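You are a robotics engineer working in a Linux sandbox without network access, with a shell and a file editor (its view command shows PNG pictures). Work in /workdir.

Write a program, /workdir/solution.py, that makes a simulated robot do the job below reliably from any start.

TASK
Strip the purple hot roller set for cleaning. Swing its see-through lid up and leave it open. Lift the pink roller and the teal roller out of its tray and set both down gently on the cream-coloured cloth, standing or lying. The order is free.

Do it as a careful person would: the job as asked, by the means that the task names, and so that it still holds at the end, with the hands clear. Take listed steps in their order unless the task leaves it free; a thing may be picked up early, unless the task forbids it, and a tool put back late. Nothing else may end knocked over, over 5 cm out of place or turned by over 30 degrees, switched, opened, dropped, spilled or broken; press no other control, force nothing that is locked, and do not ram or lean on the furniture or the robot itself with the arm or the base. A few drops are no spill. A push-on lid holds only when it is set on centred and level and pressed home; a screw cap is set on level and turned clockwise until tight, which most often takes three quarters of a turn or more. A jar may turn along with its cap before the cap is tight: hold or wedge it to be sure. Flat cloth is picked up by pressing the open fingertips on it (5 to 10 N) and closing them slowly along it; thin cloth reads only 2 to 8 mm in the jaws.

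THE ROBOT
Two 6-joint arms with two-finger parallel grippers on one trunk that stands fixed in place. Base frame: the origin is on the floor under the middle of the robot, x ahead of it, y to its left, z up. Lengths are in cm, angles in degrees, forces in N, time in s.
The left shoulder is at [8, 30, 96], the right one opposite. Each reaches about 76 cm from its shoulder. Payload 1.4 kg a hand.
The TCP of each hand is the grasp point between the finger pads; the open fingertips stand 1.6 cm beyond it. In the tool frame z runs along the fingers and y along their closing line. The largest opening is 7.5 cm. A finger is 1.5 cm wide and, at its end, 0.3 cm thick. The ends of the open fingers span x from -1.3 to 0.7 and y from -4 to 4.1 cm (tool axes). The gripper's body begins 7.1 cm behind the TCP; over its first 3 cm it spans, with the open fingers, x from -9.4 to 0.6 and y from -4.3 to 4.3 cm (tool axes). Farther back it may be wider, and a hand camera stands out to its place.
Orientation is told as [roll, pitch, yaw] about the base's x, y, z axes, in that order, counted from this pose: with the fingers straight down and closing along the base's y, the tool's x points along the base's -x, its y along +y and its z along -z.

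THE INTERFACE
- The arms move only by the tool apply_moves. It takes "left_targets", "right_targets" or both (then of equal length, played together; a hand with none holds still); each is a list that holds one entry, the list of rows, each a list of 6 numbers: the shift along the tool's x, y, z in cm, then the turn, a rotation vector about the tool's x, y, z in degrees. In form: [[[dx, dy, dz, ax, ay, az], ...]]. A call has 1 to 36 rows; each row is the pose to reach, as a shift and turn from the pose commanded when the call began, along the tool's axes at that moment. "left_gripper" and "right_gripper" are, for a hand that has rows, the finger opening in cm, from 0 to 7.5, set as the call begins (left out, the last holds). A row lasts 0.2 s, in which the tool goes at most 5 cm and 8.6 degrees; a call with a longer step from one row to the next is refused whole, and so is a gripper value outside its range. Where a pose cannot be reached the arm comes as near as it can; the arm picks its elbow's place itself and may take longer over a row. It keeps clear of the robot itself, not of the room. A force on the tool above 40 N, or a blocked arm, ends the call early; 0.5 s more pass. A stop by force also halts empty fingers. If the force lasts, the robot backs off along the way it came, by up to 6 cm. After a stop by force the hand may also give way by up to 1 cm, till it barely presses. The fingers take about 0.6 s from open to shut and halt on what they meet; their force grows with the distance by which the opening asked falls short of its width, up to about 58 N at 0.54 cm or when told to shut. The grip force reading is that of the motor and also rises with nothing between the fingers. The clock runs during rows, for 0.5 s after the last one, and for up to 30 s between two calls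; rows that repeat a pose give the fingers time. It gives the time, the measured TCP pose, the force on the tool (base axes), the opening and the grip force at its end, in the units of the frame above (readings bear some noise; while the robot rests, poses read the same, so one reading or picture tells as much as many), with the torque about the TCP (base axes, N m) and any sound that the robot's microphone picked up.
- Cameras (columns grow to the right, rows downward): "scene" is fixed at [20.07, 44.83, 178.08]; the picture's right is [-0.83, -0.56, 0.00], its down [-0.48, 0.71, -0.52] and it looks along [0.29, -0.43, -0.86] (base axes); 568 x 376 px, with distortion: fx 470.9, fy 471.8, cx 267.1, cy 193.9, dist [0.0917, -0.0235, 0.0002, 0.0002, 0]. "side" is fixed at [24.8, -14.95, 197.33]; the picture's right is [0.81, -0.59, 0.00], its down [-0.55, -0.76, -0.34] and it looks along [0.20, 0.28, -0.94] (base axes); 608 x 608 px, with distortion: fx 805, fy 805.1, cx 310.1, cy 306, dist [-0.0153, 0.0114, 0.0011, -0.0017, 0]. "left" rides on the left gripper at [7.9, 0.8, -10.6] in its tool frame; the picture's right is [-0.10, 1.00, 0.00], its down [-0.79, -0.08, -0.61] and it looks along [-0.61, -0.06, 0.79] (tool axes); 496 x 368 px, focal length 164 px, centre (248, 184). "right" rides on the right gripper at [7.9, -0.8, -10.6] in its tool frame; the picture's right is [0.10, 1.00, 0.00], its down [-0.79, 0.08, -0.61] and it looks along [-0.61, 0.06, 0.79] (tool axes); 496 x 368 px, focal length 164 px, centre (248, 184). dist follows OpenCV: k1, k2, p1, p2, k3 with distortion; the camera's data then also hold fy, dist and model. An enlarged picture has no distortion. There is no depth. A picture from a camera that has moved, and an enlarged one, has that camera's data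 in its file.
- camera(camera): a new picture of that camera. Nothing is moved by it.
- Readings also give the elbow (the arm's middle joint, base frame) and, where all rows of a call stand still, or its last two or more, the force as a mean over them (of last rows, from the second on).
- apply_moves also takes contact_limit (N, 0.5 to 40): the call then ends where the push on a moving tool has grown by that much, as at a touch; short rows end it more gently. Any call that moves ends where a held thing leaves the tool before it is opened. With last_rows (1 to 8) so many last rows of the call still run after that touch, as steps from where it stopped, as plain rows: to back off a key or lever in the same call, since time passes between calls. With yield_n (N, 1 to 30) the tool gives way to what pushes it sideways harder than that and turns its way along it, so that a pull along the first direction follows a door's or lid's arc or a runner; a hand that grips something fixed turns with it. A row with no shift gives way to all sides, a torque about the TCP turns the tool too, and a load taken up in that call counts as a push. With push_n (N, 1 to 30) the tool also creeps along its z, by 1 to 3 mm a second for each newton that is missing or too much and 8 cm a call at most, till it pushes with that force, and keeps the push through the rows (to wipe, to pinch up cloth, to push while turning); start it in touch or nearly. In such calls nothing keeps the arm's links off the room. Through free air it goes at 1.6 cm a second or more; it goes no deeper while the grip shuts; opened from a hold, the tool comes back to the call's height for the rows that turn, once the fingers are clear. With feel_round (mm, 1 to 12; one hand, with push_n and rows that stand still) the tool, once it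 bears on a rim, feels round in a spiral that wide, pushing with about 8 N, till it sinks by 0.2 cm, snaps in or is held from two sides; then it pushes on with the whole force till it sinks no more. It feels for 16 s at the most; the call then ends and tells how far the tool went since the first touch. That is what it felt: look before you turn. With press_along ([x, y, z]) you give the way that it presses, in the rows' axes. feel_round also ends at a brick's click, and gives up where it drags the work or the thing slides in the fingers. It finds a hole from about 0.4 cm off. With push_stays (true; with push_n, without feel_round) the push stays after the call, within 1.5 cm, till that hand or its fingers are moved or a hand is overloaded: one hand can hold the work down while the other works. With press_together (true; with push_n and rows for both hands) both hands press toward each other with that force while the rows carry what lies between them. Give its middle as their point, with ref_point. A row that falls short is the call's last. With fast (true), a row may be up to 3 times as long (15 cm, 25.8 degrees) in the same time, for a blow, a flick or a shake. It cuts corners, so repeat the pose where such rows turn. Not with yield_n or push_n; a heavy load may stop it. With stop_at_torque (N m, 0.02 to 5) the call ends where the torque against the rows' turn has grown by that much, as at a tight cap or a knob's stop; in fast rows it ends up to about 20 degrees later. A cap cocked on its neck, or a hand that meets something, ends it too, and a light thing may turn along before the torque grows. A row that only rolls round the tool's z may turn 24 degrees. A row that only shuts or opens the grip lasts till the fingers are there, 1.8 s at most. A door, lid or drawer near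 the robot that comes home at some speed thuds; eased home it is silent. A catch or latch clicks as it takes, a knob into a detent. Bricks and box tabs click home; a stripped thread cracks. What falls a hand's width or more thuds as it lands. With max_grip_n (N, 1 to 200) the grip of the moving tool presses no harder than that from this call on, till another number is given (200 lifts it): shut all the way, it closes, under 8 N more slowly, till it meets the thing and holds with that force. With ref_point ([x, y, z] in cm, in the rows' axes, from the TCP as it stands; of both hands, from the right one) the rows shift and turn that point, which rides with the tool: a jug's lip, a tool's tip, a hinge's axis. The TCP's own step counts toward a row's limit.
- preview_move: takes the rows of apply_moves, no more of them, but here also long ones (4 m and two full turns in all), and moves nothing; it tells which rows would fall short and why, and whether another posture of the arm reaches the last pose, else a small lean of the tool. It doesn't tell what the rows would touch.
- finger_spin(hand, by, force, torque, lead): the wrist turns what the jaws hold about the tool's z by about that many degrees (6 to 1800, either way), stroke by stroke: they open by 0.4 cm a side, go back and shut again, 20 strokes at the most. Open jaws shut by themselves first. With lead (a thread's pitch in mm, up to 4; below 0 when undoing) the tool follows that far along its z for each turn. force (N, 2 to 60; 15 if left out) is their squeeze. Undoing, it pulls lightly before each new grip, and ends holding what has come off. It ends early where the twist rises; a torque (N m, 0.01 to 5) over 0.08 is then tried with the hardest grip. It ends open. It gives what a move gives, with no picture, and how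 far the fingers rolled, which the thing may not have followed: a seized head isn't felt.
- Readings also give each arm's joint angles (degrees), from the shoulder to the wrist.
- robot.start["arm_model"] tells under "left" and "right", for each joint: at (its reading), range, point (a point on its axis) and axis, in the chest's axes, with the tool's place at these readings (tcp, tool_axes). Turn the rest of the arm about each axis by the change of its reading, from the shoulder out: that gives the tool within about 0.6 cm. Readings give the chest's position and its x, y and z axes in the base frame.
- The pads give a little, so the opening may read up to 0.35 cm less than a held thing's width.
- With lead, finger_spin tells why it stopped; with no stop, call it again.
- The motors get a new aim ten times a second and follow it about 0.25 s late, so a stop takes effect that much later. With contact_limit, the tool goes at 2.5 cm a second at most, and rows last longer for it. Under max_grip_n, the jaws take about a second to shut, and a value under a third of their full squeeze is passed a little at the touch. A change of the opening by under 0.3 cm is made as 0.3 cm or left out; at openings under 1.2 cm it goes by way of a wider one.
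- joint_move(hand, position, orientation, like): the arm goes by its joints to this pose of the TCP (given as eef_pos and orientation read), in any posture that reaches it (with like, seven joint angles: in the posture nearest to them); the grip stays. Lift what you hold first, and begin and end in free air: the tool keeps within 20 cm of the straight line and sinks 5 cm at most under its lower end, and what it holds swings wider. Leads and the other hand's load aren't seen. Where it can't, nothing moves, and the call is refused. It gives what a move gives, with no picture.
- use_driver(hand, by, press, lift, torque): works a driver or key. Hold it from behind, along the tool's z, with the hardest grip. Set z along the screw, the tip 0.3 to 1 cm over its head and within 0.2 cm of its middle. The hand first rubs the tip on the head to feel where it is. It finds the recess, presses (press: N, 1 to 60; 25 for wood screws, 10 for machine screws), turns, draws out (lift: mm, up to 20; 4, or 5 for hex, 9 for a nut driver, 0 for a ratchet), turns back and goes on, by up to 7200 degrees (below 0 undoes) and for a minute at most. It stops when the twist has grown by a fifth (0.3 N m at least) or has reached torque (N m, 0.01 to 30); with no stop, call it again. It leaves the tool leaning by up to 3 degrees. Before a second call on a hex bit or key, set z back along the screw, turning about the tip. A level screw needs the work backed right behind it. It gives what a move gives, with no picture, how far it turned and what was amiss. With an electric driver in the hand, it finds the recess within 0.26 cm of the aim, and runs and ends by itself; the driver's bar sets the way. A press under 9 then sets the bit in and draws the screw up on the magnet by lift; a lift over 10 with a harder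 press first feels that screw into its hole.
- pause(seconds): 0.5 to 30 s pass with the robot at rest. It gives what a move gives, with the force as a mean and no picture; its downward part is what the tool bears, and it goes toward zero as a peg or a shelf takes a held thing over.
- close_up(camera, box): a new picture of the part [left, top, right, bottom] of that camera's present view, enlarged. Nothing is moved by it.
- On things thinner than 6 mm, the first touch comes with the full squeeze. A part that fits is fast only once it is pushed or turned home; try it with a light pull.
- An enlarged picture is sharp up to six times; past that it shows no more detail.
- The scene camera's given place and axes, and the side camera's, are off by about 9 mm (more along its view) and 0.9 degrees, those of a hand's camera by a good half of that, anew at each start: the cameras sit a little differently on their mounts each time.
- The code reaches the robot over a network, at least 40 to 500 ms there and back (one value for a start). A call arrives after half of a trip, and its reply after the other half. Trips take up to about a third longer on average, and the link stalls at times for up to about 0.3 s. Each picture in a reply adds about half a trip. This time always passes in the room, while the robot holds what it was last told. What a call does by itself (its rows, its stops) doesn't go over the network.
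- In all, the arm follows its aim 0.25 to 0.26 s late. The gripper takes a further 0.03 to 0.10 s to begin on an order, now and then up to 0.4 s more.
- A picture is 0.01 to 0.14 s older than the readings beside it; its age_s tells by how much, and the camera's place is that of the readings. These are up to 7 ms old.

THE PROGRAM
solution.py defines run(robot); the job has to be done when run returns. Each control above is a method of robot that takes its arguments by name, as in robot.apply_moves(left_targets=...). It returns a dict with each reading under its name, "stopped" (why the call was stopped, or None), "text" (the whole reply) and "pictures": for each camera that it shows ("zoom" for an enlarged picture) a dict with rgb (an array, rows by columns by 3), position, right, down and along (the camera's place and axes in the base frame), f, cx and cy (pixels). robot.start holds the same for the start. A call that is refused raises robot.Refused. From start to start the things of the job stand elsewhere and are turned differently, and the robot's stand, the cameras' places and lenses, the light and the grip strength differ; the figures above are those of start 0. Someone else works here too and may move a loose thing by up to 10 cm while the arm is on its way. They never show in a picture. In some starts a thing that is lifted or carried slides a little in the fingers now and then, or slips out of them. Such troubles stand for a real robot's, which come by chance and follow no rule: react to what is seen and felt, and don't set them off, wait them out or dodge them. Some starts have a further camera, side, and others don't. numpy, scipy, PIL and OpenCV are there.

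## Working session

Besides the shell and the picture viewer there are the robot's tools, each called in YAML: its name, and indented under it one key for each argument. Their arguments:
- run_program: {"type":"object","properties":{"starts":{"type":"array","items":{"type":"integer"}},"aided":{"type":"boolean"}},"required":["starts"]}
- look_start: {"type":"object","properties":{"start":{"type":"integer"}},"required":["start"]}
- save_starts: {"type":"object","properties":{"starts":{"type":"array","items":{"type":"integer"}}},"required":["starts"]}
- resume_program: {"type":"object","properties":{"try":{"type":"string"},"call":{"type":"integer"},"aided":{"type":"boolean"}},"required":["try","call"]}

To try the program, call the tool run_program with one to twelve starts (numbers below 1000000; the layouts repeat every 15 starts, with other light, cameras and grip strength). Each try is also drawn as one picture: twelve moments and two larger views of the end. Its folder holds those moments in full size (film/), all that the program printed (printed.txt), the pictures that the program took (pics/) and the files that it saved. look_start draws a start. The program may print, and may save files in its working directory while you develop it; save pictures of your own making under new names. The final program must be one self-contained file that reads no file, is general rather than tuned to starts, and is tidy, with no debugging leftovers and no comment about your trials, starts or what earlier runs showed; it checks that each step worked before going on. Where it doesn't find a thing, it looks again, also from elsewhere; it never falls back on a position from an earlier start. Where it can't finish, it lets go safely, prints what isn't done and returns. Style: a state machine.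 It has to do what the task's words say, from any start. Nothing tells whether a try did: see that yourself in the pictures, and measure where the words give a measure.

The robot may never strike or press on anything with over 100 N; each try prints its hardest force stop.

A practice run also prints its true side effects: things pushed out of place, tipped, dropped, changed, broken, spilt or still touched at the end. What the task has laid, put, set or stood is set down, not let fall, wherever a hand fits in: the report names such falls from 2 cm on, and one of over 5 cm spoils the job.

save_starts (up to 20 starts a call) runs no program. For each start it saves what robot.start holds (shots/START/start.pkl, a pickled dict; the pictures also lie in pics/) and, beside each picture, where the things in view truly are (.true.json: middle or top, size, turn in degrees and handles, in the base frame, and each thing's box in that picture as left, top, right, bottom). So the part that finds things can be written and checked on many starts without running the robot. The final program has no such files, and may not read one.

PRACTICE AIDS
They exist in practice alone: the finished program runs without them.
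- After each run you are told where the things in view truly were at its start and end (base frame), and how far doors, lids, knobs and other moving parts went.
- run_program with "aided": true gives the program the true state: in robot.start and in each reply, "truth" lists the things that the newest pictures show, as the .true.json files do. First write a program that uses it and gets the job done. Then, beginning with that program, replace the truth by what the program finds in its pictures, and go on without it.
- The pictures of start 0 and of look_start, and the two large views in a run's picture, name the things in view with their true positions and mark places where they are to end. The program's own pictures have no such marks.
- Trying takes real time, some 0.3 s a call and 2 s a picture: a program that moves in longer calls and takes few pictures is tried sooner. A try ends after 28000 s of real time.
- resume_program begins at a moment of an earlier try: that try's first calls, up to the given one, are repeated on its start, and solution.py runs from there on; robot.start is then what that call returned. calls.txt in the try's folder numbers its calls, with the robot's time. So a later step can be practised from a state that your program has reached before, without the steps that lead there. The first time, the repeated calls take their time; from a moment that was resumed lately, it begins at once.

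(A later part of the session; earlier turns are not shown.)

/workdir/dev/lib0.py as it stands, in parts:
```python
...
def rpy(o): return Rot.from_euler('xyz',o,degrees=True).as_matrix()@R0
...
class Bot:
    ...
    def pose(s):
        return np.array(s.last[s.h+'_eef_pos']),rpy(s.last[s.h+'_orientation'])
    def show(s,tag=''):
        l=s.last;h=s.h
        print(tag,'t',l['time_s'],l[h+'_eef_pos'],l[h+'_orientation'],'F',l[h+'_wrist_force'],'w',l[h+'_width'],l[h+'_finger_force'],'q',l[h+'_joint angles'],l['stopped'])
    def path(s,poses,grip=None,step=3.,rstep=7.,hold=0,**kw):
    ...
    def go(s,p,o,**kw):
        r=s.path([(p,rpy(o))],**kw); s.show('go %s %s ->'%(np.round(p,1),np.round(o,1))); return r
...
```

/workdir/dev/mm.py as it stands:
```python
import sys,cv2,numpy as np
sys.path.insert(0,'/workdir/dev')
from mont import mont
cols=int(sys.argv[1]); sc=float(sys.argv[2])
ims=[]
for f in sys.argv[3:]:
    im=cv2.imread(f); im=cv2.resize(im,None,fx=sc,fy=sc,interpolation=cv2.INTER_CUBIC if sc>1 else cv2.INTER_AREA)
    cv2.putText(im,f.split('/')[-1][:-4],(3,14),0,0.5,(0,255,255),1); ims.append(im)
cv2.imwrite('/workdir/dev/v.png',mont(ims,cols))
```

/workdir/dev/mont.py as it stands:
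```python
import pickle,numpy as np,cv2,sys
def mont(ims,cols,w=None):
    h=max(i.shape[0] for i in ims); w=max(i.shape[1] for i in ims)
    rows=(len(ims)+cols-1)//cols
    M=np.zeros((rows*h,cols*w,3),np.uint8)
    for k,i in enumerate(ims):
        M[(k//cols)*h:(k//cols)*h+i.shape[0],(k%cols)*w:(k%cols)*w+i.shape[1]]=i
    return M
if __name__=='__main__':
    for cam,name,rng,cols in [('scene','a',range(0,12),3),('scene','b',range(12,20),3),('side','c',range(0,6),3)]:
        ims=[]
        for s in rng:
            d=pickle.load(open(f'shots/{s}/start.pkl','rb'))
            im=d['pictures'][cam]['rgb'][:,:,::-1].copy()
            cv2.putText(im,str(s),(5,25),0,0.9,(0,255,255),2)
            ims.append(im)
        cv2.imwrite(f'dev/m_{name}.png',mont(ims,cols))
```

View /workdir/dev/v.png

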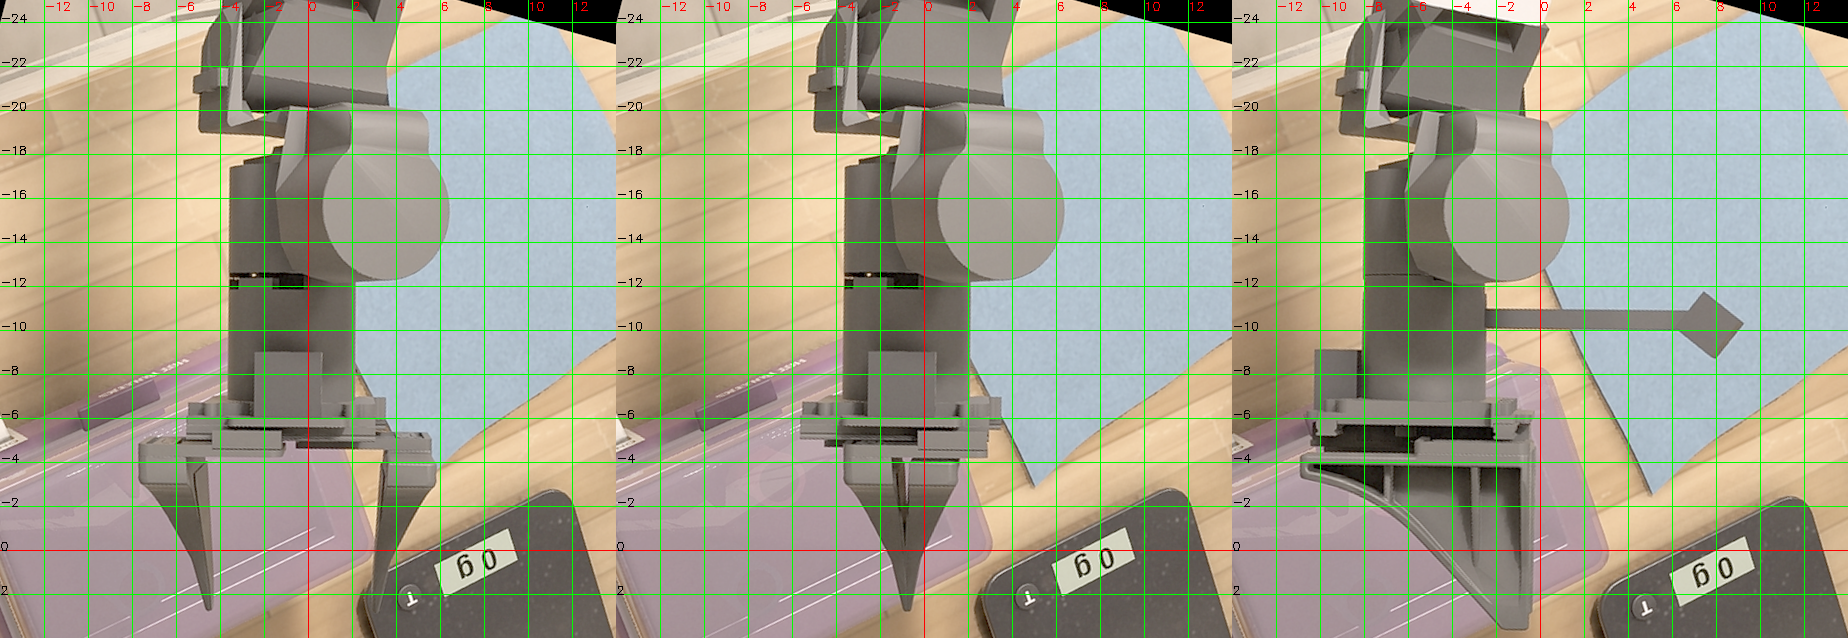

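```bash
cd /workdir; cat dev/lib0.py > solution.py; cat >> solution.py <<'E'
def thing(r,name): return [t for t in r['truth'] if t['name']==name]
def truth_of(robot,cam='scene'):
    r=robot.camera(camera=cam); t=r['truth']
    if isinstance(t,dict): t=t.get('things',t)
    return t
def lid(robot):
    t=truth_of(robot,'side')
    print('   ',[(x['name'][-6:],x['centre'],x.get('now'),x.get('yaw')) for x in t if x['name'] in('hot roller lid','hot roller set')])
def run(robot):
    b=Bot(robot)
    print(type(robot.start['truth']))
    L=[t for t in truth_of(robot,'side') if t['name']=='hot roller lid'][0]
    H=np.array(L['handles'][0]);P=np.array(L['pivot'])
    b.go([38,22,104],[0,-35,0])
    for back,up in ((10,5),(6,0),(3,0)):
        T=H+[-1.2-back,0,0.4+up]
        b.go(T,[0,-60,0]);b.go(T,[0,-60,0])
        robot.camera(camera='left'); robot.close_up(camera='left',box=[124,60,372,244])
    T=H+[-1.2,0,0.4]
    b.go(T,[0,-60,0],step=1);b.go(T,[0,-60,0])
    robot.camera(camera='left'); robot.close_up(camera='left',box=[124,100,372,284])
    b.go(T,[0,-60,0],grip=0,max_grip_n=20,hold=4)
    robot.close_up(camera='left',box=[124,100,372,284])
    G=np.array([0,0,1.0]); p,R=b.pose(); g0=p+R@G
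    def arc(a):
        g=P+Rot.from_euler('y',a,degrees=True).apply(g0-P); R=rpy([0,-60-20*a/95,0]); return g-R@G,R
    for a0,a1 in((0,10),(10,30)):
        b.path([arc(a) for a in np.arange(a0+2.5,a1+1,2.5)]); b.show('arc%d'%a1); lid(robot)
    robot.camera(camera='left')
    p,R=b.pose(); b.path([(p,R)],grip=6.5,hold=5); b.show('open'); lid(robot)
E
```

```text
(no output)
```

run_program:
  starts: [0]
  aided: true

```text
start 0: the program ran to its end; ended at 23 s after 27 calls; force stops 0; side effects: none; picture: runs/004_start0/film.png
truly, at the start (base frame, cm): hot roller lid middle [57.9, 11.0, 100.7], turned to -0.0 degrees (shut 0.0, open 95.0); hair roller middle [54.6, 10.5, 99.1], turned -91.0 degrees; cotton handkerchief middle [48.7, -17.7, 90.1], its own corners [[62.9, -31.5, 90.1], [62.7, -5.5, 90.2], [36.2, -5.0, 90.1], [36.4, -31.0, 90.5]], 100% lying open; hair roller middle [59.9, 7.1, 99.1], turned 47.0 degrees; blue washcloth middle [51.8, 40.1, 90.3], its own corners [[66.2, 30.2, 90.3], [62.1, 53.7, 90.3], [38.2, 49.8, 90.3], [42.4, 26.2, 90.4]], 100% lying open; hot roller set power switch middle [50.1, 4.5, 92.8], turned to -24.0 degrees (shut -24.0, open 24.0); hot roller set middle [58.0, 11.0, 94.2], turned -90.0 degrees; spin dryer power switch middle [60.1, 54.5, 110.6], turned to -24.0 degrees (shut -24.0, open 24.0); counter scale tare button middle [72.4, 26.5, 91.9], slid to -0.0 (shut 0.0, open 0.2)
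truly, at the end (base frame, cm): hot roller lid middle [60.7, 11.0, 103.3], turned to 27.2 degrees (shut 0.0, open 95.0); hair roller middle [54.7, 10.5, 99.1], turned -91.0 degrees; cotton handkerchief middle [48.7, -17.7, 90.1], its own corners [[62.9, -31.5, 90.1], [62.7, -5.5, 90.2], [36.2, -5.0, 90.1], [36.4, -31.0, 90.5]], 100% lying open; hair roller middle [59.9, 7.1, 99.1], turned 47.0 degrees; hot roller set middle [58.0, 11.0, 94.2], turned -90.0 degrees; hot roller set power switch middle [50.1, 4.5, 92.8], turned to -24.0 degrees (shut -24.0, open 24.0); counter scale tare button middle [72.4, 26.5, 91.9], slid to -0.0 (shut 0.0, open 0.2); hot roller set cord middle [77.8, 0.6, 90.7]; blue washcloth middle [51.8, 40.1, 90.3], its own corners [[66.2, 30.2, 90.3], [62.1, 53.7, 90.3], [38.2, 49.8, 90.3], [42.4, 26.2, 90.4]], 100% lying open; hot roller set plug middle [82.0, 5.6, 91.4], turned 109.0 degrees; folding counter side top drawer middle [53.6, -10.8, 74.2], slid to 0.0 (shut 0.0, open 36.0); counter scale middle [81.0, 32.0, 90.9], turned -90.0 degrees; steam iron heat dial middle [75.0, -21.5, 97.9], turned to 0.0 degrees (shut 0.0, open 270.0); steam iron middle [75.0, -20.0, 97.6], turned -90.0 degrees; spin dryer power switch middle [60.1, 54.5, 110.6], turned to -24.0 degrees (shut -24.0, open 24.0)
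truly, parts that move: hot roller lid turns from 0 (shut) to 95 (open) degrees: -0 at the start, -0 to 27.2 on the way, 27.2 at the end; hot roller set power switch turns from -24 (shut) to 24 (open) degrees: -24 at the start, -24 to -24 on the way, -24 at the end; spin dryer power switch turns from -24 (shut) to 24 (open) degrees: -24 at the start, -24 to -24 on the way, -24 at the end; counter scale tare button slides from 0 (shut) to 2 (open) mm: -0 at the start, -0 to -0 on the way, -0 at the end; folding counter side top drawer slides from 0 (shut) to 360 (open) mm: 0 at the start, 0 to 0 on the way, 0 at the end; steam iron heat dial turns from 0 (shut) to 270 (open) degrees: 0 at the start, 0 to 0 on the way, 0 at the end
<class 'list'>
go [ 38  22 104] [  0 -35   0] -> t 2.0 [38.15, 22.24, 103.9] [-0.2, -34.3, 0.1] F [1.8, 0.8, 2.9] w 7.51 0.1 q [16.3, -7.5, 0.0, 101.8, 52.4, 98.9, 13.6] None
go [ 39.2  11.  102.3] [  0 -60   0] -> t 3.5 [38.92, 10.76, 103.15] [-1.1, -60.8, 0.5] F [-0.5, 2.8, 0.8] w 7.51 0.0 q [42.8, -10.9, 0.0, 120.1, 17.9, 125.8, 24.4] None
go [ 39.2  11.  102.3] [  0 -60   0] -> t 4.5 [39.2, 10.91, 102.01] [0.6, -60.2, -0.2] F [-0.4, -0.9, 3.0] w 7.51 0.1 q [42.6, -9.5, 0.0, 121.0, 16.6, 126.3, 24.5] None
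go [43.2 11.  97.3] [  0 -60   0] -> t 6.4 [43.22, 11.05, 97.43] [0.2, -60.2, 0.3] F [-0.2, -1.5, 2.3] w 7.51 0.1 q [37.4, -0.6, 0.0, 124.1, 2.5, 122.2, 21.1] None
go [43.2 11.  97.3] [  0 -60   0] -> t 7.3 [43.23, 11.04, 97.15] [0.3, -59.9, -0.4] F [0.8, -1.2, 2.5] w 7.51 0.0 q [37.1, -0.5, 0.0, 124.6, 1.8, 121.4, 20.5] None
go [46.2 11.  97.3] [  0 -60   0] -> t 8.8 [45.88, 11.29, 96.63] [1.0, -59.2, -1.0] F [-6.2, 2.6, -1.1] w 7.51 0.0 q [34.0, 4.5, 0.0, 120.4, 0.9, 118.9, 18.6] None
go [46.2 11.  97.3] [  0 -60   0] -> t 9.7 [46.44, 10.88, 97.49] [-0.6, -60.3, 0.4] F [-1.0, -1.7, 0.8] w 7.51 0.0 q [34.0, 4.7, 0.0, 118.9, 0.9, 118.9, 18.7] None
go [49.2 11.  97.3] [  0 -60   0] -> t 11.6 [49.16, 10.93, 97.26] [-0.3, -60.1, 0.4] F [-7.2, 3.8, -2.0] w 7.51 0.1 q [31.6, 9.7, 0.0, 113.7, 0.6, 117.1, 17.3] None
go [49.2 11.  97.3] [  0 -60   0] -> t 12.5 [49.18, 10.96, 97.28] [-0.3, -60.1, 0.4] F [-3.6, 0.9, -1.4] w 7.51 0.0 q [31.6, 9.7, 0.0, 113.7, 0.6, 117.0, 17.2] None
go [49.2 11.  97.3] [  0 -60   0] -> t 14.9 [49.37, 10.93, 97.6] [0.0, -60.3, -0.3] F [3.3, -3.2, 2.1] w 5.39 0.0 q [31.4, 9.7, 0.0, 113.1, 0.8, 116.6, 16.6] None
arc10 t 16.7 [49.4, 10.87, 98.2] [0.1, -59.5, -0.5] F [1.4, -0.4, -3.6] w 4.99 17.6 q [31.3, 9.7, 0.0, 111.2, 3.6, 116.3, 16.8] None
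    [('er lid', [58.0, 11.0, 101.0], 2.0, None), ('er set', [58.0, 11.0, 94.2], None, -90.0)]
arc30 t 19.4 [51.21, 10.91, 104.07] [2.7, -64.9, -3.5] F [-0.2, 0.6, -3.0] w 4.99 17.7 q [30.7, 8.2, 0.0, 103.5, 6.8, 117.1, 12.6] None
    [('er lid', [60.7, 11.0, 103.3], 27.1, None), ('er set', [58.0, 11.0, 94.2], None, -90.0)]
open t 22.2 [51.54, 11.07, 104.55] [2.5, -66.2, -2.5] F [-0.2, 0.2, -2.8] w 6.5 0.1 q [30.7, 8.2, 0.0, 103.4, 5.6, 118.1, 12.5] None
    [('er lid', [60.7, 11.0, 103.3], 27.2, None), ('er set', [58.0, 11.0, 94.2], None, -90.0)]
```

```bash
cd /workdir/runs/004_start0/pics; ls | grep png | tr '\n' ' '; python3 ../../../dev/mm.py 3 1.25 $(ls *zoom.png) $(ls *left.png | tail -1)
```

```text
000_left.png 000_right.png 000_scene.png 000_side.png 001_side.png 005_left.png 006_zoom.png 010_left.png 011_zoom.png 014_left.png 015_zoom.png 019_left.png 020_zoom.png 022_zoom.png 025_side.png 027_side.png 028_left.png 031_side.png 
```

View /workdir/dev/v.png

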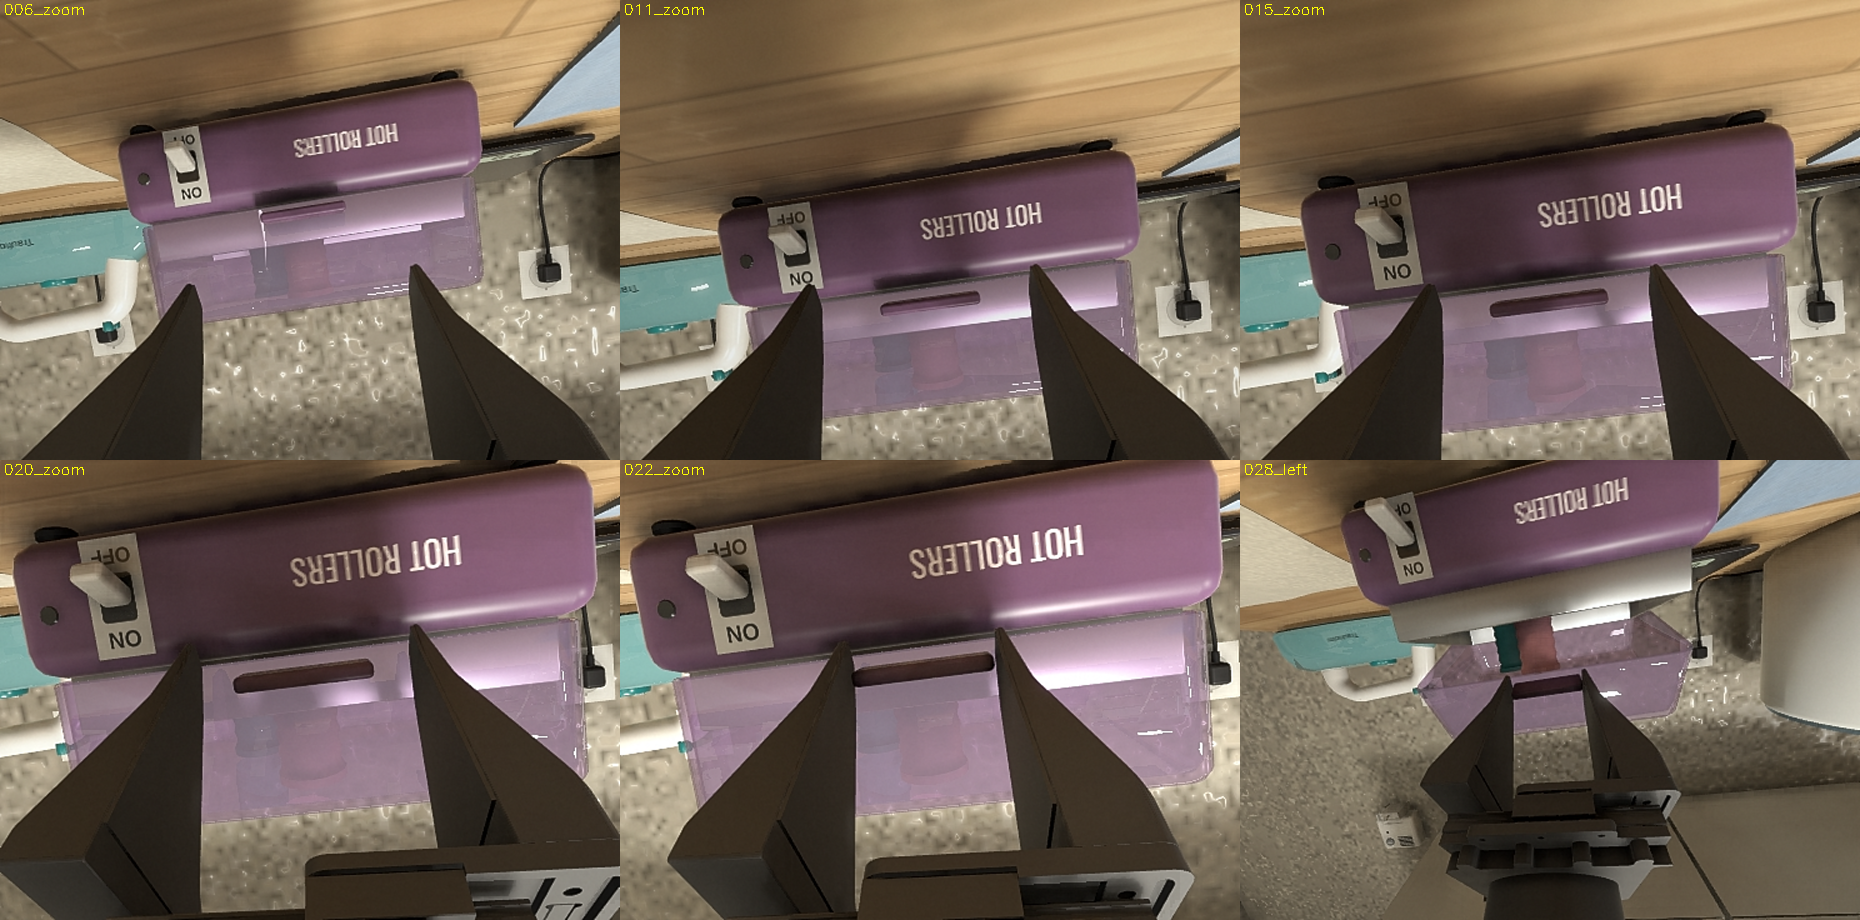

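```bash
cd /workdir; cat dev/lib0.py > solution.py; cat >> solution.py <<'E'
class Rec:
    def __init__(s,robot): s.r=robot; s.start=robot.start; s.Refused=robot.Refused; s.log=[('start',{},robot.start)]; s.tag=''
    def __getattr__(s,n):
        f=getattr(s.r,n)
        def g(**k):
            r=f(**k); s.log.append((s.tag+':'+n,k,r)); return r
        return g
def state(robot,tag):
    robot.tag=tag
    T={}
    for cam in ('side','scene'):
        for t in robot.camera(camera=cam)['truth']:
            T[(t['name'],tuple(t['centre']))]=t
    T=list(T.values())
    print('   ',tag,[(x['name'][-6:],x['centre'],x.get('now',x.get('yaw')),x.get('tilt')) for x in T if x['name'] in('hot roller lid','hot roller set','hair roller','cotton handkerchief')])
    return T
def hand(robot,tag):
    robot.tag=tag; robot.close_up(camera='left',box=[110,70,386,275])
def run(robot):
    robot=Rec(robot)
    try: job(robot)
    finally: pickle.dump(robot.log,open('log.pkl','wb'))
def job(robot):
    b=Bot(robot)
    p,R=b.pose()
    if p[2]<100: b.go([p[0]-2,p[1],103],[0,-10,0])
    T=state(robot,'begin')
    L=[t for t in T if t['name']=='hot roller lid'][0]
    H=np.array(L['handles'][0]);P=np.array(L['pivot'])
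    b.go([38,24,106],[0,-35,0])
    for back,up in ((10,4),(4,0)):
        T=H+[-1.2-back,0,0.4+up]
        b.go(T,[0,-60,0],hold=2)
        hand(robot,'tab%d'%back)
    T=H+[-1.2,0,0.4]
    b.go(T,[0,-60,0],step=1,hold=1)
    hand(robot,'tab0')
    b.go(T,[0,-60,0],grip=0,max_grip_n=20,hold=10)
    G=np.array([0,0,1.0]); p,R=b.pose(); g0=p+R@G
    def arc(a):
        g=P+Rot.from_euler('y',a,degrees=True).apply(g0-P); R=rpy([0,-60-22*a/95,-15*a/95*0]); return g-R@G,R
    for a0,a1 in((0,48),(48,96)):
        b.path([arc(a) for a in np.arange(a0+3,a1+1,3)],hold=1); b.show('arc%d'%a1); state(robot,'arc%d'%a1)
    hand(robot,'held')
    p,R=b.pose(); b.path([(p,R)],grip=7.5,hold=5); b.show('open')
    b.go(p+[-8,0,2],[0,-75,0]); b.go([38,26,108],[0,-55,-20])
    hand(robot,'lid')
    T=state(robot,'lidopen')
    S=np.array([t for t in T if t['name']=='hot roller set'][0]['centre']) if any(t['name']=='hot roller set' for t in T) else P-[6.7,0,2]
    C=np.array([t for t in T if t['name']=='cotton handkerchief'][0]['centre'])
    for k,spot in enumerate((C+[-6,0,0],C+[0,7,0])):
        rs=[np.array(t['centre']) for t in T if t['name']=='hair roller' and t['centre'][2]>96]
        if not rs: break
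        r=min(rs,key=lambda c:np.hypot(c[0]-6,c[1]-30))
        yaw=np.degrees(np.arctan2(r[1]-30,r[0]-6))*0.7; u=np.array([np.cos(np.radians(yaw)),np.sin(np.radians(yaw)),0])
        g=np.array([r[0],r[1],100.6]); o=[0,-62,yaw]
        b.go(g-u*11+[0,0,5],o,grip=5.2,hold=2); hand(robot,'rol11')
        b.go(g-u*5+[0,0,2],o,hold=2); hand(robot,'rol5')
        T=state(robot,'near')
        rs=[np.array(t['centre']) for t in T if t['name']=='hair roller' and t['centre'][2]>96]
        if rs:
            r=min(rs,key=lambda c:np.linalg.norm(c-r)); g=np.array([r[0],r[1],100.6])
        b.go(g,o,step=1,hold=2); hand(robot,'rol0')
        b.go(g,o,grip=0,max_grip_n=12,hold=10); hand(robot,'grip')
        b.go(g+[0,0,4],o,step=1); b.go(g-u*10+[0,0,7],o,step=1.5); hand(robot,'carry')
        y2=np.degrees(np.arctan2(spot[1]-30,spot[0]-6)); o=[0,-62,y2]
        b.go([spot[0],spot[1],105],o,step=2); b.go([spot[0],spot[1],97.5],o,step=2,hold=2); hand(robot,'over')
        b.go([spot[0],spot[1],93.8],o,step=0.4,contact_limit=6); print(b.last['text'][-600:] if b.last['stopped'] else ''); hand(robot,'down')
        p,R=b.pose(); b.path([(p,R)],grip=5.5,hold=6); b.show('rel')
        b.go(p-R[:,2]*7+[0,0,1],o,step=1.5); hand(robot,'after')
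        b.go([38,10,108],[0,-55,-30]); b.go([38,26,108],[0,-55,-20])
        T=state(robot,'placed')
E
```

```text
(no output)
```

run_program:
  starts: [0,4]
  aided: true

```text
start 0: the program ran to its end; ended at 96 s after 73 calls; force stops 0; side effects: none; picture: runs/005_start0/film.png
truly, at the start (base frame, cm): hot roller lid middle [57.9, 11.0, 100.7], turned to -0.0 degrees (shut 0.0, open 95.0); hair roller middle [54.6, 10.5, 99.1], turned -91.0 degrees; cotton handkerchief middle [48.7, -17.7, 90.1], its own corners [[62.9, -31.5, 90.1], [62.7, -5.5, 90.2], [36.2, -5.0, 90.1], [36.4, -31.0, 90.5]], 100% lying open; hair roller middle [59.9, 7.1, 99.1], turned 47.0 degrees; blue washcloth middle [51.8, 40.1, 90.3], its own corners [[66.2, 30.2, 90.3], [62.1, 53.7, 90.3], [38.2, 49.8, 90.3], [42.4, 26.2, 90.4]], 100% lying open; hot roller set power switch middle [50.1, 4.5, 92.8], turned to -24.0 degrees (shut -24.0, open 24.0); hot roller set middle [58.0, 11.0, 94.2], turned -90.0 degrees; spin dryer power switch middle [60.1, 54.5, 110.6], turned to -24.0 degrees (shut -24.0, open 24.0); counter scale tare button middle [72.4, 26.5, 91.9], slid to -0.0 (shut 0.0, open 0.2)
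truly, at the end (base frame, cm): hot roller lid middle [69.1, 11.1, 103.1], turned to 89.0 degrees (shut 0.0, open 95.0); hair roller middle [42.9, -17.1, 93.1], turned -124.0 degrees; cotton handkerchief middle [48.7, -17.7, 90.1], its own corners [[62.9, -31.5, 90.1], [62.7, -5.5, 90.2], [36.2, -5.0, 90.1], [36.4, -31.0, 90.5]], 100% lying open; hair roller middle [49.3, -10.7, 93.1], turned 26.0 degrees; blue washcloth middle [51.8, 40.1, 90.3], its own corners [[66.2, 30.2, 90.3], [62.1, 53.7, 90.3], [38.2, 49.8, 90.3], [42.4, 26.2, 90.4]], 100% lying open; hot roller set middle [58.0, 10.9, 94.2], turned -89.0 degrees; hot roller set power switch middle [50.3, 4.2, 92.8], turned to -24.0 degrees (shut -24.0, open 24.0); spin dryer power switch middle [60.1, 54.5, 110.6], turned to -24.0 degrees (shut -24.0, open 24.0); counter scale tare button middle [72.4, 26.5, 91.9], slid to -0.0 (shut 0.0, open 0.2)
truly, parts that move: hot roller lid turns from 0 (shut) to 95 (open) degrees: -0 at the start, -0 to 95 on the way, 89 at the end; hot roller set power switch turns from -24 (shut) to 24 (open) degrees: -24 at the start, -24 to -24 on the way, -24 at the end; spin dryer power switch turns from -24 (shut) to 24 (open) degrees: -24 at the start, -24 to -24 on the way, -24 at the end; counter scale tare button slides from 0 (shut) to 2 (open) mm: -0 at the start, -0 to -0 on the way, -0 at the end; folding counter side top drawer slides from 0 (shut) to 360 (open) mm: 0 at the start, 0 to 0 on the way, 0 at the end; steam iron heat dial turns from 0 (shut) to 270 (open) degrees: 0 at the start, 0 to 0 on the way, 0 at the end; folding counter side second drawer slides from 0 (shut) to 360 (open) mm: 0 at the start, 0 to 0 on the way, 0 at the end
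0.1, 5.5] None
go [ 55.2   8.4 102.6] [  0.  -62.  -16.1] -> t 67.2 [55.06, 8.32, 102.86] [-0.4, -61.9, -15.4] F [-5.6, 2.2, -2.5] w 5.22 0.0 q [26.2, 16.9, 0.0, 94.0, 7.6, 99.1, 5.1] None
    near [('er lid', [69.1, 11.1, 103.1], 89.0, None), ('roller', [42.9, -17.1, 93.1], -124.0, 0), ('rchief', [48.7, -17.7, 90.1], None, None), ('roller', [60.0, 7.0, 99.1], 45.0, 0), ('er set', [58.0, 10.9, 94.2], -89.0, 0)]
go [ 60.    7.  100.6] [  0.  -62.  -16.1] -> t 70.5 [60.1, 6.71, 101.15] [0.0, -62.6, -16.2] F [-5.5, 1.5, -1.0] w 5.22 0.1 q [25.2, 28.7, 0.0, 81.9, 7.1, 98.0, 4.2] None
go [ 60.    7.  100.6] [  0.  -62.  -16.1] -> t 73.7 [60.16, 7.02, 100.77] [0.5, -62.2, -16.8] F [-3.0, 1.2, 0.8] w 3.1 15.5 q [24.9, 28.8, 0.0, 82.2, 7.0, 97.7, 3.8] None
go [ 60.    7.  104.6] [  0.  -62.  -16.1] -> t 75.6 [60.03, 7.09, 103.41] [0.3, -61.0, -16.7] F [-3.7, 0.7, -2.8] w 3.1 15.3 q [24.8, 28.7, 0.0, 75.4, 15.1, 97.3, 3.9] None
go [ 50.4   9.8 107.6] [  0.  -62.  -16.1] -> t 77.9 [50.91, 9.75, 108.14] [-0.2, -62.7, -15.9] F [5.2, -1.3, 2.4] w 3.1 15.4 q [27.1, 6.4, 0.0, 95.3, 16.0, 99.8, 5.2] None
go [ 48.7 -10.7 105. ] [  0.  -62.  -43.6] -> t 81.1 [48.35, -10.47, 105.29] [-1.0, -62.3, -41.9] F [1.9, -1.2, 0.4] w 3.07 15.5 q [43.8, 27.4, 0.0, 74.3, 16.0, 90.6, 0.9] None
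go [ 48.7 -10.7  97.5] [  0.  -62.  -43.6] -> t 83.0 [48.77, -10.73, 97.99] [0.1, -62.1, -43.6] F [-0.2, -1.0, 1.9] w 3.07 15.6 q [43.6, 30.3, 0.0, 86.6, 1.0, 90.1, 0.0] None
go [ 48.7 -10.7  93.8] [  0.  -62.  -43.6] -> t 86.2 [49.05, -11.18, 94.93] [0.3, -64.1, -44.0] F [0.1, 0.0, 2.9] w 3.07 15.3 q [43.7, 32.7, 0.0, 91.6, -8.4, 90.0, -0.1] None

rel t 88.8 [49.0, -11.13, 94.55] [0.3, -63.6, -44.3] F [-1.3, -0.2, 2.6] w 5.48 0.2 q [43.7, 32.9, 0.0, 91.6, -8.2, 89.8, -0.3] None
go [44.5 -6.8 99. ] [  0.  -62.  -43.6] -> t 90.8 [44.37, -6.79, 97.27] [0.3, -59.8, -44.3] F [1.7, -1.9, -2.2] w 5.48 0.0 q [43.8, 19.0, 0.0, 102.7, -1.6, 89.8, -0.3] None
go [ 38  10 108] [  0 -55 -30] -> t 93.2 [37.77, 9.85, 107.7] [0.0, -54.2, -30.4] F [-0.3, -0.8, -3.2] w 5.48 0.0 q [33.2, -13.7, 0.0, 109.1, 30.4, 92.3, 1.7] None
go [ 38  26 108] [  0 -55 -20] -> t 95.1 [38.3, 26.28, 108.9] [-0.3, -56.4, -19.4] F [1.6, -2.1, -0.1] w 5.48 0.0 q [-0.4, -24.6, 0.0, 114.6, 35.3, 73.3, -11.3] None
    placed [('er lid', [69.1, 11.1, 103.1], 89.0, None), ('roller', [42.9, -17.1, 93.1], -124.0, 0), ('rchief', [48.7, -17.7, 90.1], None, None), ('roller', [49.3, -10.7, 93.1], 26.0, 0), ('er set', [58.0, 10.9, 94.2], -89.0, 0)]

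start 4: the program ran to its end; ended at 103 s after 74 calls; force stops 0; side effects: none; picture: runs/005_start4/film.png
truly, at the start (base frame, cm): hot roller lid middle [62.9, 6.0, 100.7], turned to -0.0 degrees (shut 0.0, open 95.0); hair roller middle [63.6, 13.0, 99.1], turned -1.0 degrees; cotton handkerchief middle [53.7, -22.7, 90.1], its own corners [[67.9, -36.5, 90.1], [67.7, -10.5, 90.2], [41.2, -10.0, 90.1], [41.4, -36.0, 90.5]], 100% lying open; hair roller middle [62.5, -1.2, 99.1], turned 92.0 degrees; blue washcloth middle [56.8, 35.1, 90.3], its own corners [[71.2, 25.2, 90.3], [67.1, 48.7, 90.3], [43.2, 44.8, 90.3], [47.4, 21.2, 90.4]], 100% lying open; folding counter side top drawer middle [58.6, -15.8, 74.2], slid to 0.0 (shut 0.0, open 36.0); hot roller set power switch middle [55.1, -0.5, 92.8], turned to -24.0 degrees (shut -24.0, open 24.0); hot roller set middle [63.0, 6.0, 94.2], turned -90.0 degrees; folding counter cupboard right door middle [41.8, 30.9, 47.5], turned to 0.0 degrees (shut 0.0, open 105.0)
truly, at the end (base frame, cm): hot roller lid middle [62.9, 6.0, 100.7], turned to -0.0 degrees (shut 0.0, open 95.0); hair roller middle [63.7, 13.0, 99.1], turned -1.0 degrees; cotton handkerchief middle [53.7, -22.7, 90.1], its own corners [[67.9, -36.5, 90.1], [67.7, -10.5, 90.2], [41.2, -10.0, 90.1], [41.4, -36.0, 90.5]], 100% lying open; hair roller middle [62.5, -1.2, 99.1], turned 92.0 degrees; blue washcloth middle [56.8, 35.1, 90.3], its own corners [[71.2, 25.2, 90.3], [67.1, 48.7, 90.3], [43.2, 44.8, 90.3], [47.4, 21.2, 90.4]], 100% lying open; folding counter side top drawer middle [58.6, -15.8, 74.2], slid to 0.0 (shut 0.0, open 36.0); hot roller set power switch middle [55.1, -0.5, 92.8], turned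 to -24.0 degrees (shut -24.0, open 24.0); hot roller set middle [63.0, 6.0, 94.2], turned -90.0 degrees; counter scale tare button middle [77.4, 21.5, 91.9], slid to -0.0 (shut 0.0, open 0.2)
truly, parts that move: hot roller lid turns from 0 (shut) to 95 (open) degrees: -0 at the start, -0 to -0 on the way, -0 at the end; folding counter side top drawer slides from 0 (shut) to 360 (open) mm: 0 at the start, 0 to 0 on the way, 0 at the end; hot roller set power switch turns from -24 (shut) to 24 (open) degrees: -24 at the start, -24 to -24 on the way, -24 at the end; folding counter cupboard right door turns from 0 (shut) to 105 (open) degrees: 0 at the start, 0 to 0 on the way, 0 at the end; counter scale tare button slides from 0 (shut) to 2 (open) mm: -0 at the start, -0 to -0 on the way, -0 at the end; steam iron heat dial turns from 0 (shut) to 270 (open) degrees: 0 at the start, 0 to 0 on the way, 0 at the end; folding counter side second drawer slides from 0 (shut) to 360 (open) mm: 0 at the start, 0 to 0 on the way, 0 at the end
ne
go [ 63.6  13.  104.6] [  0.  -62.  -11.5] -> t 82.0 [63.14, 13.15, 102.31] [1.0, -58.9, -12.4] F [-5.1, 2.3, -3.1] w 0.0 40.5 q [17.8, 32.3, 0.0, 71.0, 17.9, 95.6, 2.8] None
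go [ 53.8  15.  107.6] [  0.  -62.  -11.5] -> t 84.4 [54.03, 15.16, 107.29] [0.5, -61.1, -11.9] F [-0.9, 1.3, -1.8] w 0.0 40.2 q [19.1, 9.3, 0.0, 92.8, 17.0, 96.7, 3.5] None
go [ 53.7 -15.7 105. ] [  0.  -62.  -43.8] -> t 88.8 [53.59, -15.19, 105.37] [-0.1, -62.1, -42.8] F [-4.3, 3.4, -1.9] w 0.0 40.0 q [43.6, 50.8, 0.0, 34.8, 32.3, 90.6, 0.4] None
go [ 53.7 -15.7  97.5] [  0.  -62.  -43.8] -> t 90.8 [53.45, -15.87, 97.87] [-0.6, -62.0, -43.8] F [-5.4, 5.8, -0.1] w 0.0 40.4 q [43.9, 48.0, 0.0, 57.1, 12.8, 89.6, 0.1] None
go [ 53.7 -15.7  93.8] [  0.  -62.  -43.8] -> t 92.6 [53.39, -15.94, 97.35] [-0.3, -61.8, -43.9] F [-4.2, 4.2, -1.6] w 0.0 40.3 q [44.0, 48.3, 0.0, 57.6, 12.3, 89.8, 0.1] stopped in row 4 (left hand): the force on the tool changed by as much as was asked; the commanded pose now lies on the row's line, as far along as the tool got
_pos: [30.87, -30.12, 88.52]
right_orientation: [-0.3, -0.8, 0.3]
right_wrist_force: [-0.3, 0.4, 0.2]
right_moment: [-0.03, 0.04, -0.01]
right_width: 7.5
right_finger_force: 0.0
right_joint angles: [0.0, 7.8, 0.0, 118.2, 53.2, 90.3, -0.3]
right_elbow: [11.59, -29.97, 122.22]
left joints allow a turn about the tool's z of: [120.0, -120.0]
chest position: [0.01, 0.01, 96.02]
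chest axes: [[1.0, 0.0, 0.0], [0.0, 1.0, 0.0], [0.0, 0.0, 1.0]]
stopped in row 4 (left hand): the force on the tool changed by as much as was asked; the commanded pose now lies on the row's line, as far along as the tool got
rel t 95.5 [53.57, -16.13, 98.49] [-0.1, -62.4, -44.3] F [-2.5, 3.5, 0.0] w 5.53 0.1 q [44.1, 48.5, 0.0, 55.1, 13.9, 89.7, -0.1] None
go [ 49.  -11.6 101.7] [  0.  -62.  -43.8] -> t 97.3 [49.1, -11.86, 100.4] [0.0, -61.0, -44.0] F [7.4, -6.9, 1.9] w 5.53 0.0 q [44.2, 32.3, 0.0, 77.0, 9.7, 90.2, 0.1] None
go [ 38  10 108] [  0 -55 -30] -> t 100.3 [38.09, 9.74, 108.26] [0.0, -55.8, -30.2] F [0.3, -1.9, -0.1] w 5.53 0.0 q [33.1, -14.0, 0.0, 109.1, 29.1, 92.4, 1.7] None
go [ 38  26 108] [  0 -55 -20] -> t 102.2 [37.84, 26.23, 108.16] [-0.1, -54.4, -19.3] F [1.3, -1.1, 0.8] w 5.53 0.0 q [0.3, -24.5, 0.0, 114.8, 36.8, 74.5, -11.3] None
    placed [('er lid', [62.9, 6.0, 100.7], -0.0, None), ('roller', [63.7, 13.0, 99.1], -1.0, 0), ('rchief', [53.7, -22.7, 90.1], None, None), ('roller', [62.5, -1.2, 99.1], 92.0, 0), ('er set', [63.0, 6.0, 94.2], -90.0, 0)]
```

```bash
cd /workdir/runs; ls -la 005_start0 | head; for s in 0 4; do grep -v "^right\|^left\|^chest" 005_start$s/printed.txt | sed 's/ q \[.*\]//' | cut -c1-190 | head -$((s==0?16:12)); echo; done; cd 005_start0/pics; python3 ../../../dev/mm.py 4 0.95 $(ls *zoom.png | tail -n +3)
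```

```text
total 29732
drwxr-xr-x 4 agent agent     4096 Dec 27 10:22 .
drwxr-xr-x 7 agent agent     4096 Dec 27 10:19 ..
-rw-r--r-- 1 agent agent     1445 Jan  1  1970 calls.txt
drwxr-xr-x 2 agent agent     4096 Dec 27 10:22 film
-rw-r--r-- 1 agent agent  1746433 Jan  1  1970 film.png
-rw-r--r-- 1 agent agent 28655003 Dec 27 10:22 log.pkl
drwxr-xr-x 2 agent agent     4096 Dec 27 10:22 pics
-rw-r--r-- 1 agent agent     8548 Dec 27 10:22 printed.txt
-rw-r--r-- 1 agent agent     7255 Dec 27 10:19 solution.py
    begin [('er lid', [57.9, 11.0, 100.7], -0.0, None), ('roller', [54.6, 10.5, 99.1], -91.0, 0), ('rchief', [48.7, -17.7, 90.1], None, None), ('roller', [59.9, 7.1, 99.1], 47.0, 0), ('er se
go [ 38  24 106] [  0 -35   0] -> t 2.3 [38.15, 24.24, 105.84] [0.0, -34.4, -0.1] F [4.9, -0.9, 4.8] w 7.51 0.1 None
go [ 39.2  11.  101.3] [  0 -60   0] -> t 4.4 [38.94, 10.87, 101.89] [-0.5, -60.7, 0.6] F [0.5, 1.9, 1.0] w 7.51 0.1 None
go [45.2 11.  97.3] [  0 -60   0] -> t 6.5 [44.94, 11.04, 96.66] [1.0, -59.3, -0.8] F [-3.4, 1.8, -0.8] w 7.51 0.1 None
go [49.2 11.  97.3] [  0 -60   0] -> t 8.7 [49.32, 10.89, 97.55] [-0.6, -60.4, 0.5] F [-3.4, 2.2, -0.9] w 7.51 0.1 None
go [49.2 11.  97.3] [  0 -60   0] -> t 11.9 [49.45, 10.87, 97.62] [-0.4, -60.7, 0.3] F [-2.1, 0.7, -0.8] w 4.99 17.1 None
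arc48 t 16.0 [53.37, 11.05, 106.45] [6.9, -66.3, -8.6] F [-10.9, 5.8, 0.5] w 5.02 19.7 None
    arc48 [('er lid', [62.3, 11.0, 104.0], 39.8, None), ('roller', [54.6, 10.5, 99.1], -91.0, 0), ('rchief', [48.7, -17.7, 90.1], None, None), ('roller', [59.9, 7.1, 99.1], 47.0, 0), ('er se
arc96 t 20.8 [66.29, 11.27, 110.97] [-13.0, -81.8, 14.8] F [-9.6, 1.7, 0.1] w 4.99 19.7 None
    arc96 [('er lid', [70.6, 11.2, 102.2], 95.0, None), ('roller', [55.2, 10.3, 99.7], -90.0, 4), ('rchief', [48.7, -17.7, 90.1], None, None), ('roller', [60.6, 7.0, 99.3], 48.0, 4), ('er se
open t 23.8 [67.03, 11.22, 112.52] [-32.6, -84.9, 34.2] F [-4.5, 1.7, -0.4] w 7.48 0.1 None
go [ 58.3  11.3 113. ] [  0 -75   0] -> t 25.2 [59.06, 11.59, 112.68] [0.6, -75.8, -0.2] F [-0.8, 0.5, -1.9] w 7.48 0.0 None
go [ 38  26 108] [  0 -55 -20] -> t 27.7 [37.7, 25.86, 108.3] [-0.1, -55.3, -19.9] F [-2.1, -1.5, -2.6] w 7.48 0.1 None
    lidopen [('er lid', [69.1, 11.1, 103.1], 89.0, None), ('roller', [55.9, 10.3, 99.1], -90.0, 0), ('rchief', [48.7, -17.7, 90.1], None, None), ('roller', [60.0, 7.0, 99.1], 45.0, 0), ('er 
go [ 45.3  13.2 105.6] [  0.  -62.  -15.1] -> t 30.9 [44.86, 13.38, 105.25] [-0.1, -60.8, -15.1] F [-2.3, 1.6, -1.5] w 5.39 0.1 None
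go [ 51.1  11.6 102.6] [  0.  -62.  -15.1] -> t 32.9 [51.04, 11.42, 102.94] [0.0, -62.3, -15.1] F [-4.4, 0.7, -1.1] w 5.39 0.0 None

go [ 28.3  30.1 103. ] [  0 -10   0] -> t 1.7 [28.21, 30.07, 102.64] [-0.1, -9.7, 0.2] F [-2.1, 1.2, -3.6] w 7.5 0.0 None
    begin [('er lid', [62.9, 6.0, 100.7], -0.0, None), ('roller', [63.6, 13.0, 99.1], -1.0, 0), ('rchief', [53.7, -22.7, 90.1], None, None), ('roller', [62.5, -1.2, 99.1], 92.0, 0), ('er set
go [ 38  24 106] [  0 -35   0] -> t 4.2 [37.62, 24.11, 106.18] [-0.2, -34.7, -0.5] F [-6.4, 2.9, -4.9] w 7.5 0.1 None
go [ 44.2   6.  101.3] [  0 -60   0] -> t 6.8 [44.73, 6.09, 101.86] [-0.2, -60.7, 0.4] F [-1.6, 0.5, 1.5] w 7.5 0.0 None
go [50.2  6.  97.3] [  0 -60   0] -> t 8.9 [49.72, 5.92, 96.79] [1.0, -59.4, -0.6] F [-4.5, 2.2, -0.2] w 7.5 0.0 None
go [54.2  6.  97.3] [  0 -60   0] -> t 11.3 [54.46, 5.85, 97.7] [-0.3, -60.7, 0.4] F [-6.9, 3.5, -2.0] w 7.5 0.1 None
go [54.2  6.  97.3] [  0 -60   0] -> t 15.6 [54.43, 5.86, 97.51] [-0.5, -60.2, 0.0] F [-4.4, 3.5, 0.3] w 0.0 0.1 None
arc48 t 19.8 [59.6, 6.12, 107.59] [0.2, -70.9, 0.1] F [-6.3, 3.2, -2.4] w 0.0 0.1 None
    arc48 [('er lid', [62.9, 6.0, 100.7], -0.0, None), ('roller', [63.6, 13.0, 99.1], -1.0, 0), ('rchief', [53.7, -22.7, 90.1], None, None), ('roller', [62.5, -1.2, 99.1], 92.0, 0), ('er set
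arc96 t 24.8 [70.87, 5.78, 111.77] [-5.1, -82.9, 5.3] F [4.7, -3.0, 4.4] w 0.0 0.1 None
    arc96 [('er lid', [62.9, 6.0, 100.7], -0.0, None), ('roller', [63.6, 13.0, 99.1], -1.0, 0), ('rchief', [53.7, -22.7, 90.1], None, None), ('roller', [62.5, -1.2, 99.1], 92.0, 0), ('er set
open t 28.3 [70.99, 5.78, 110.97] [-1.1, -82.6, 1.0] F [-1.8, 0.7, 0.1] w 7.5 0.2 None
```

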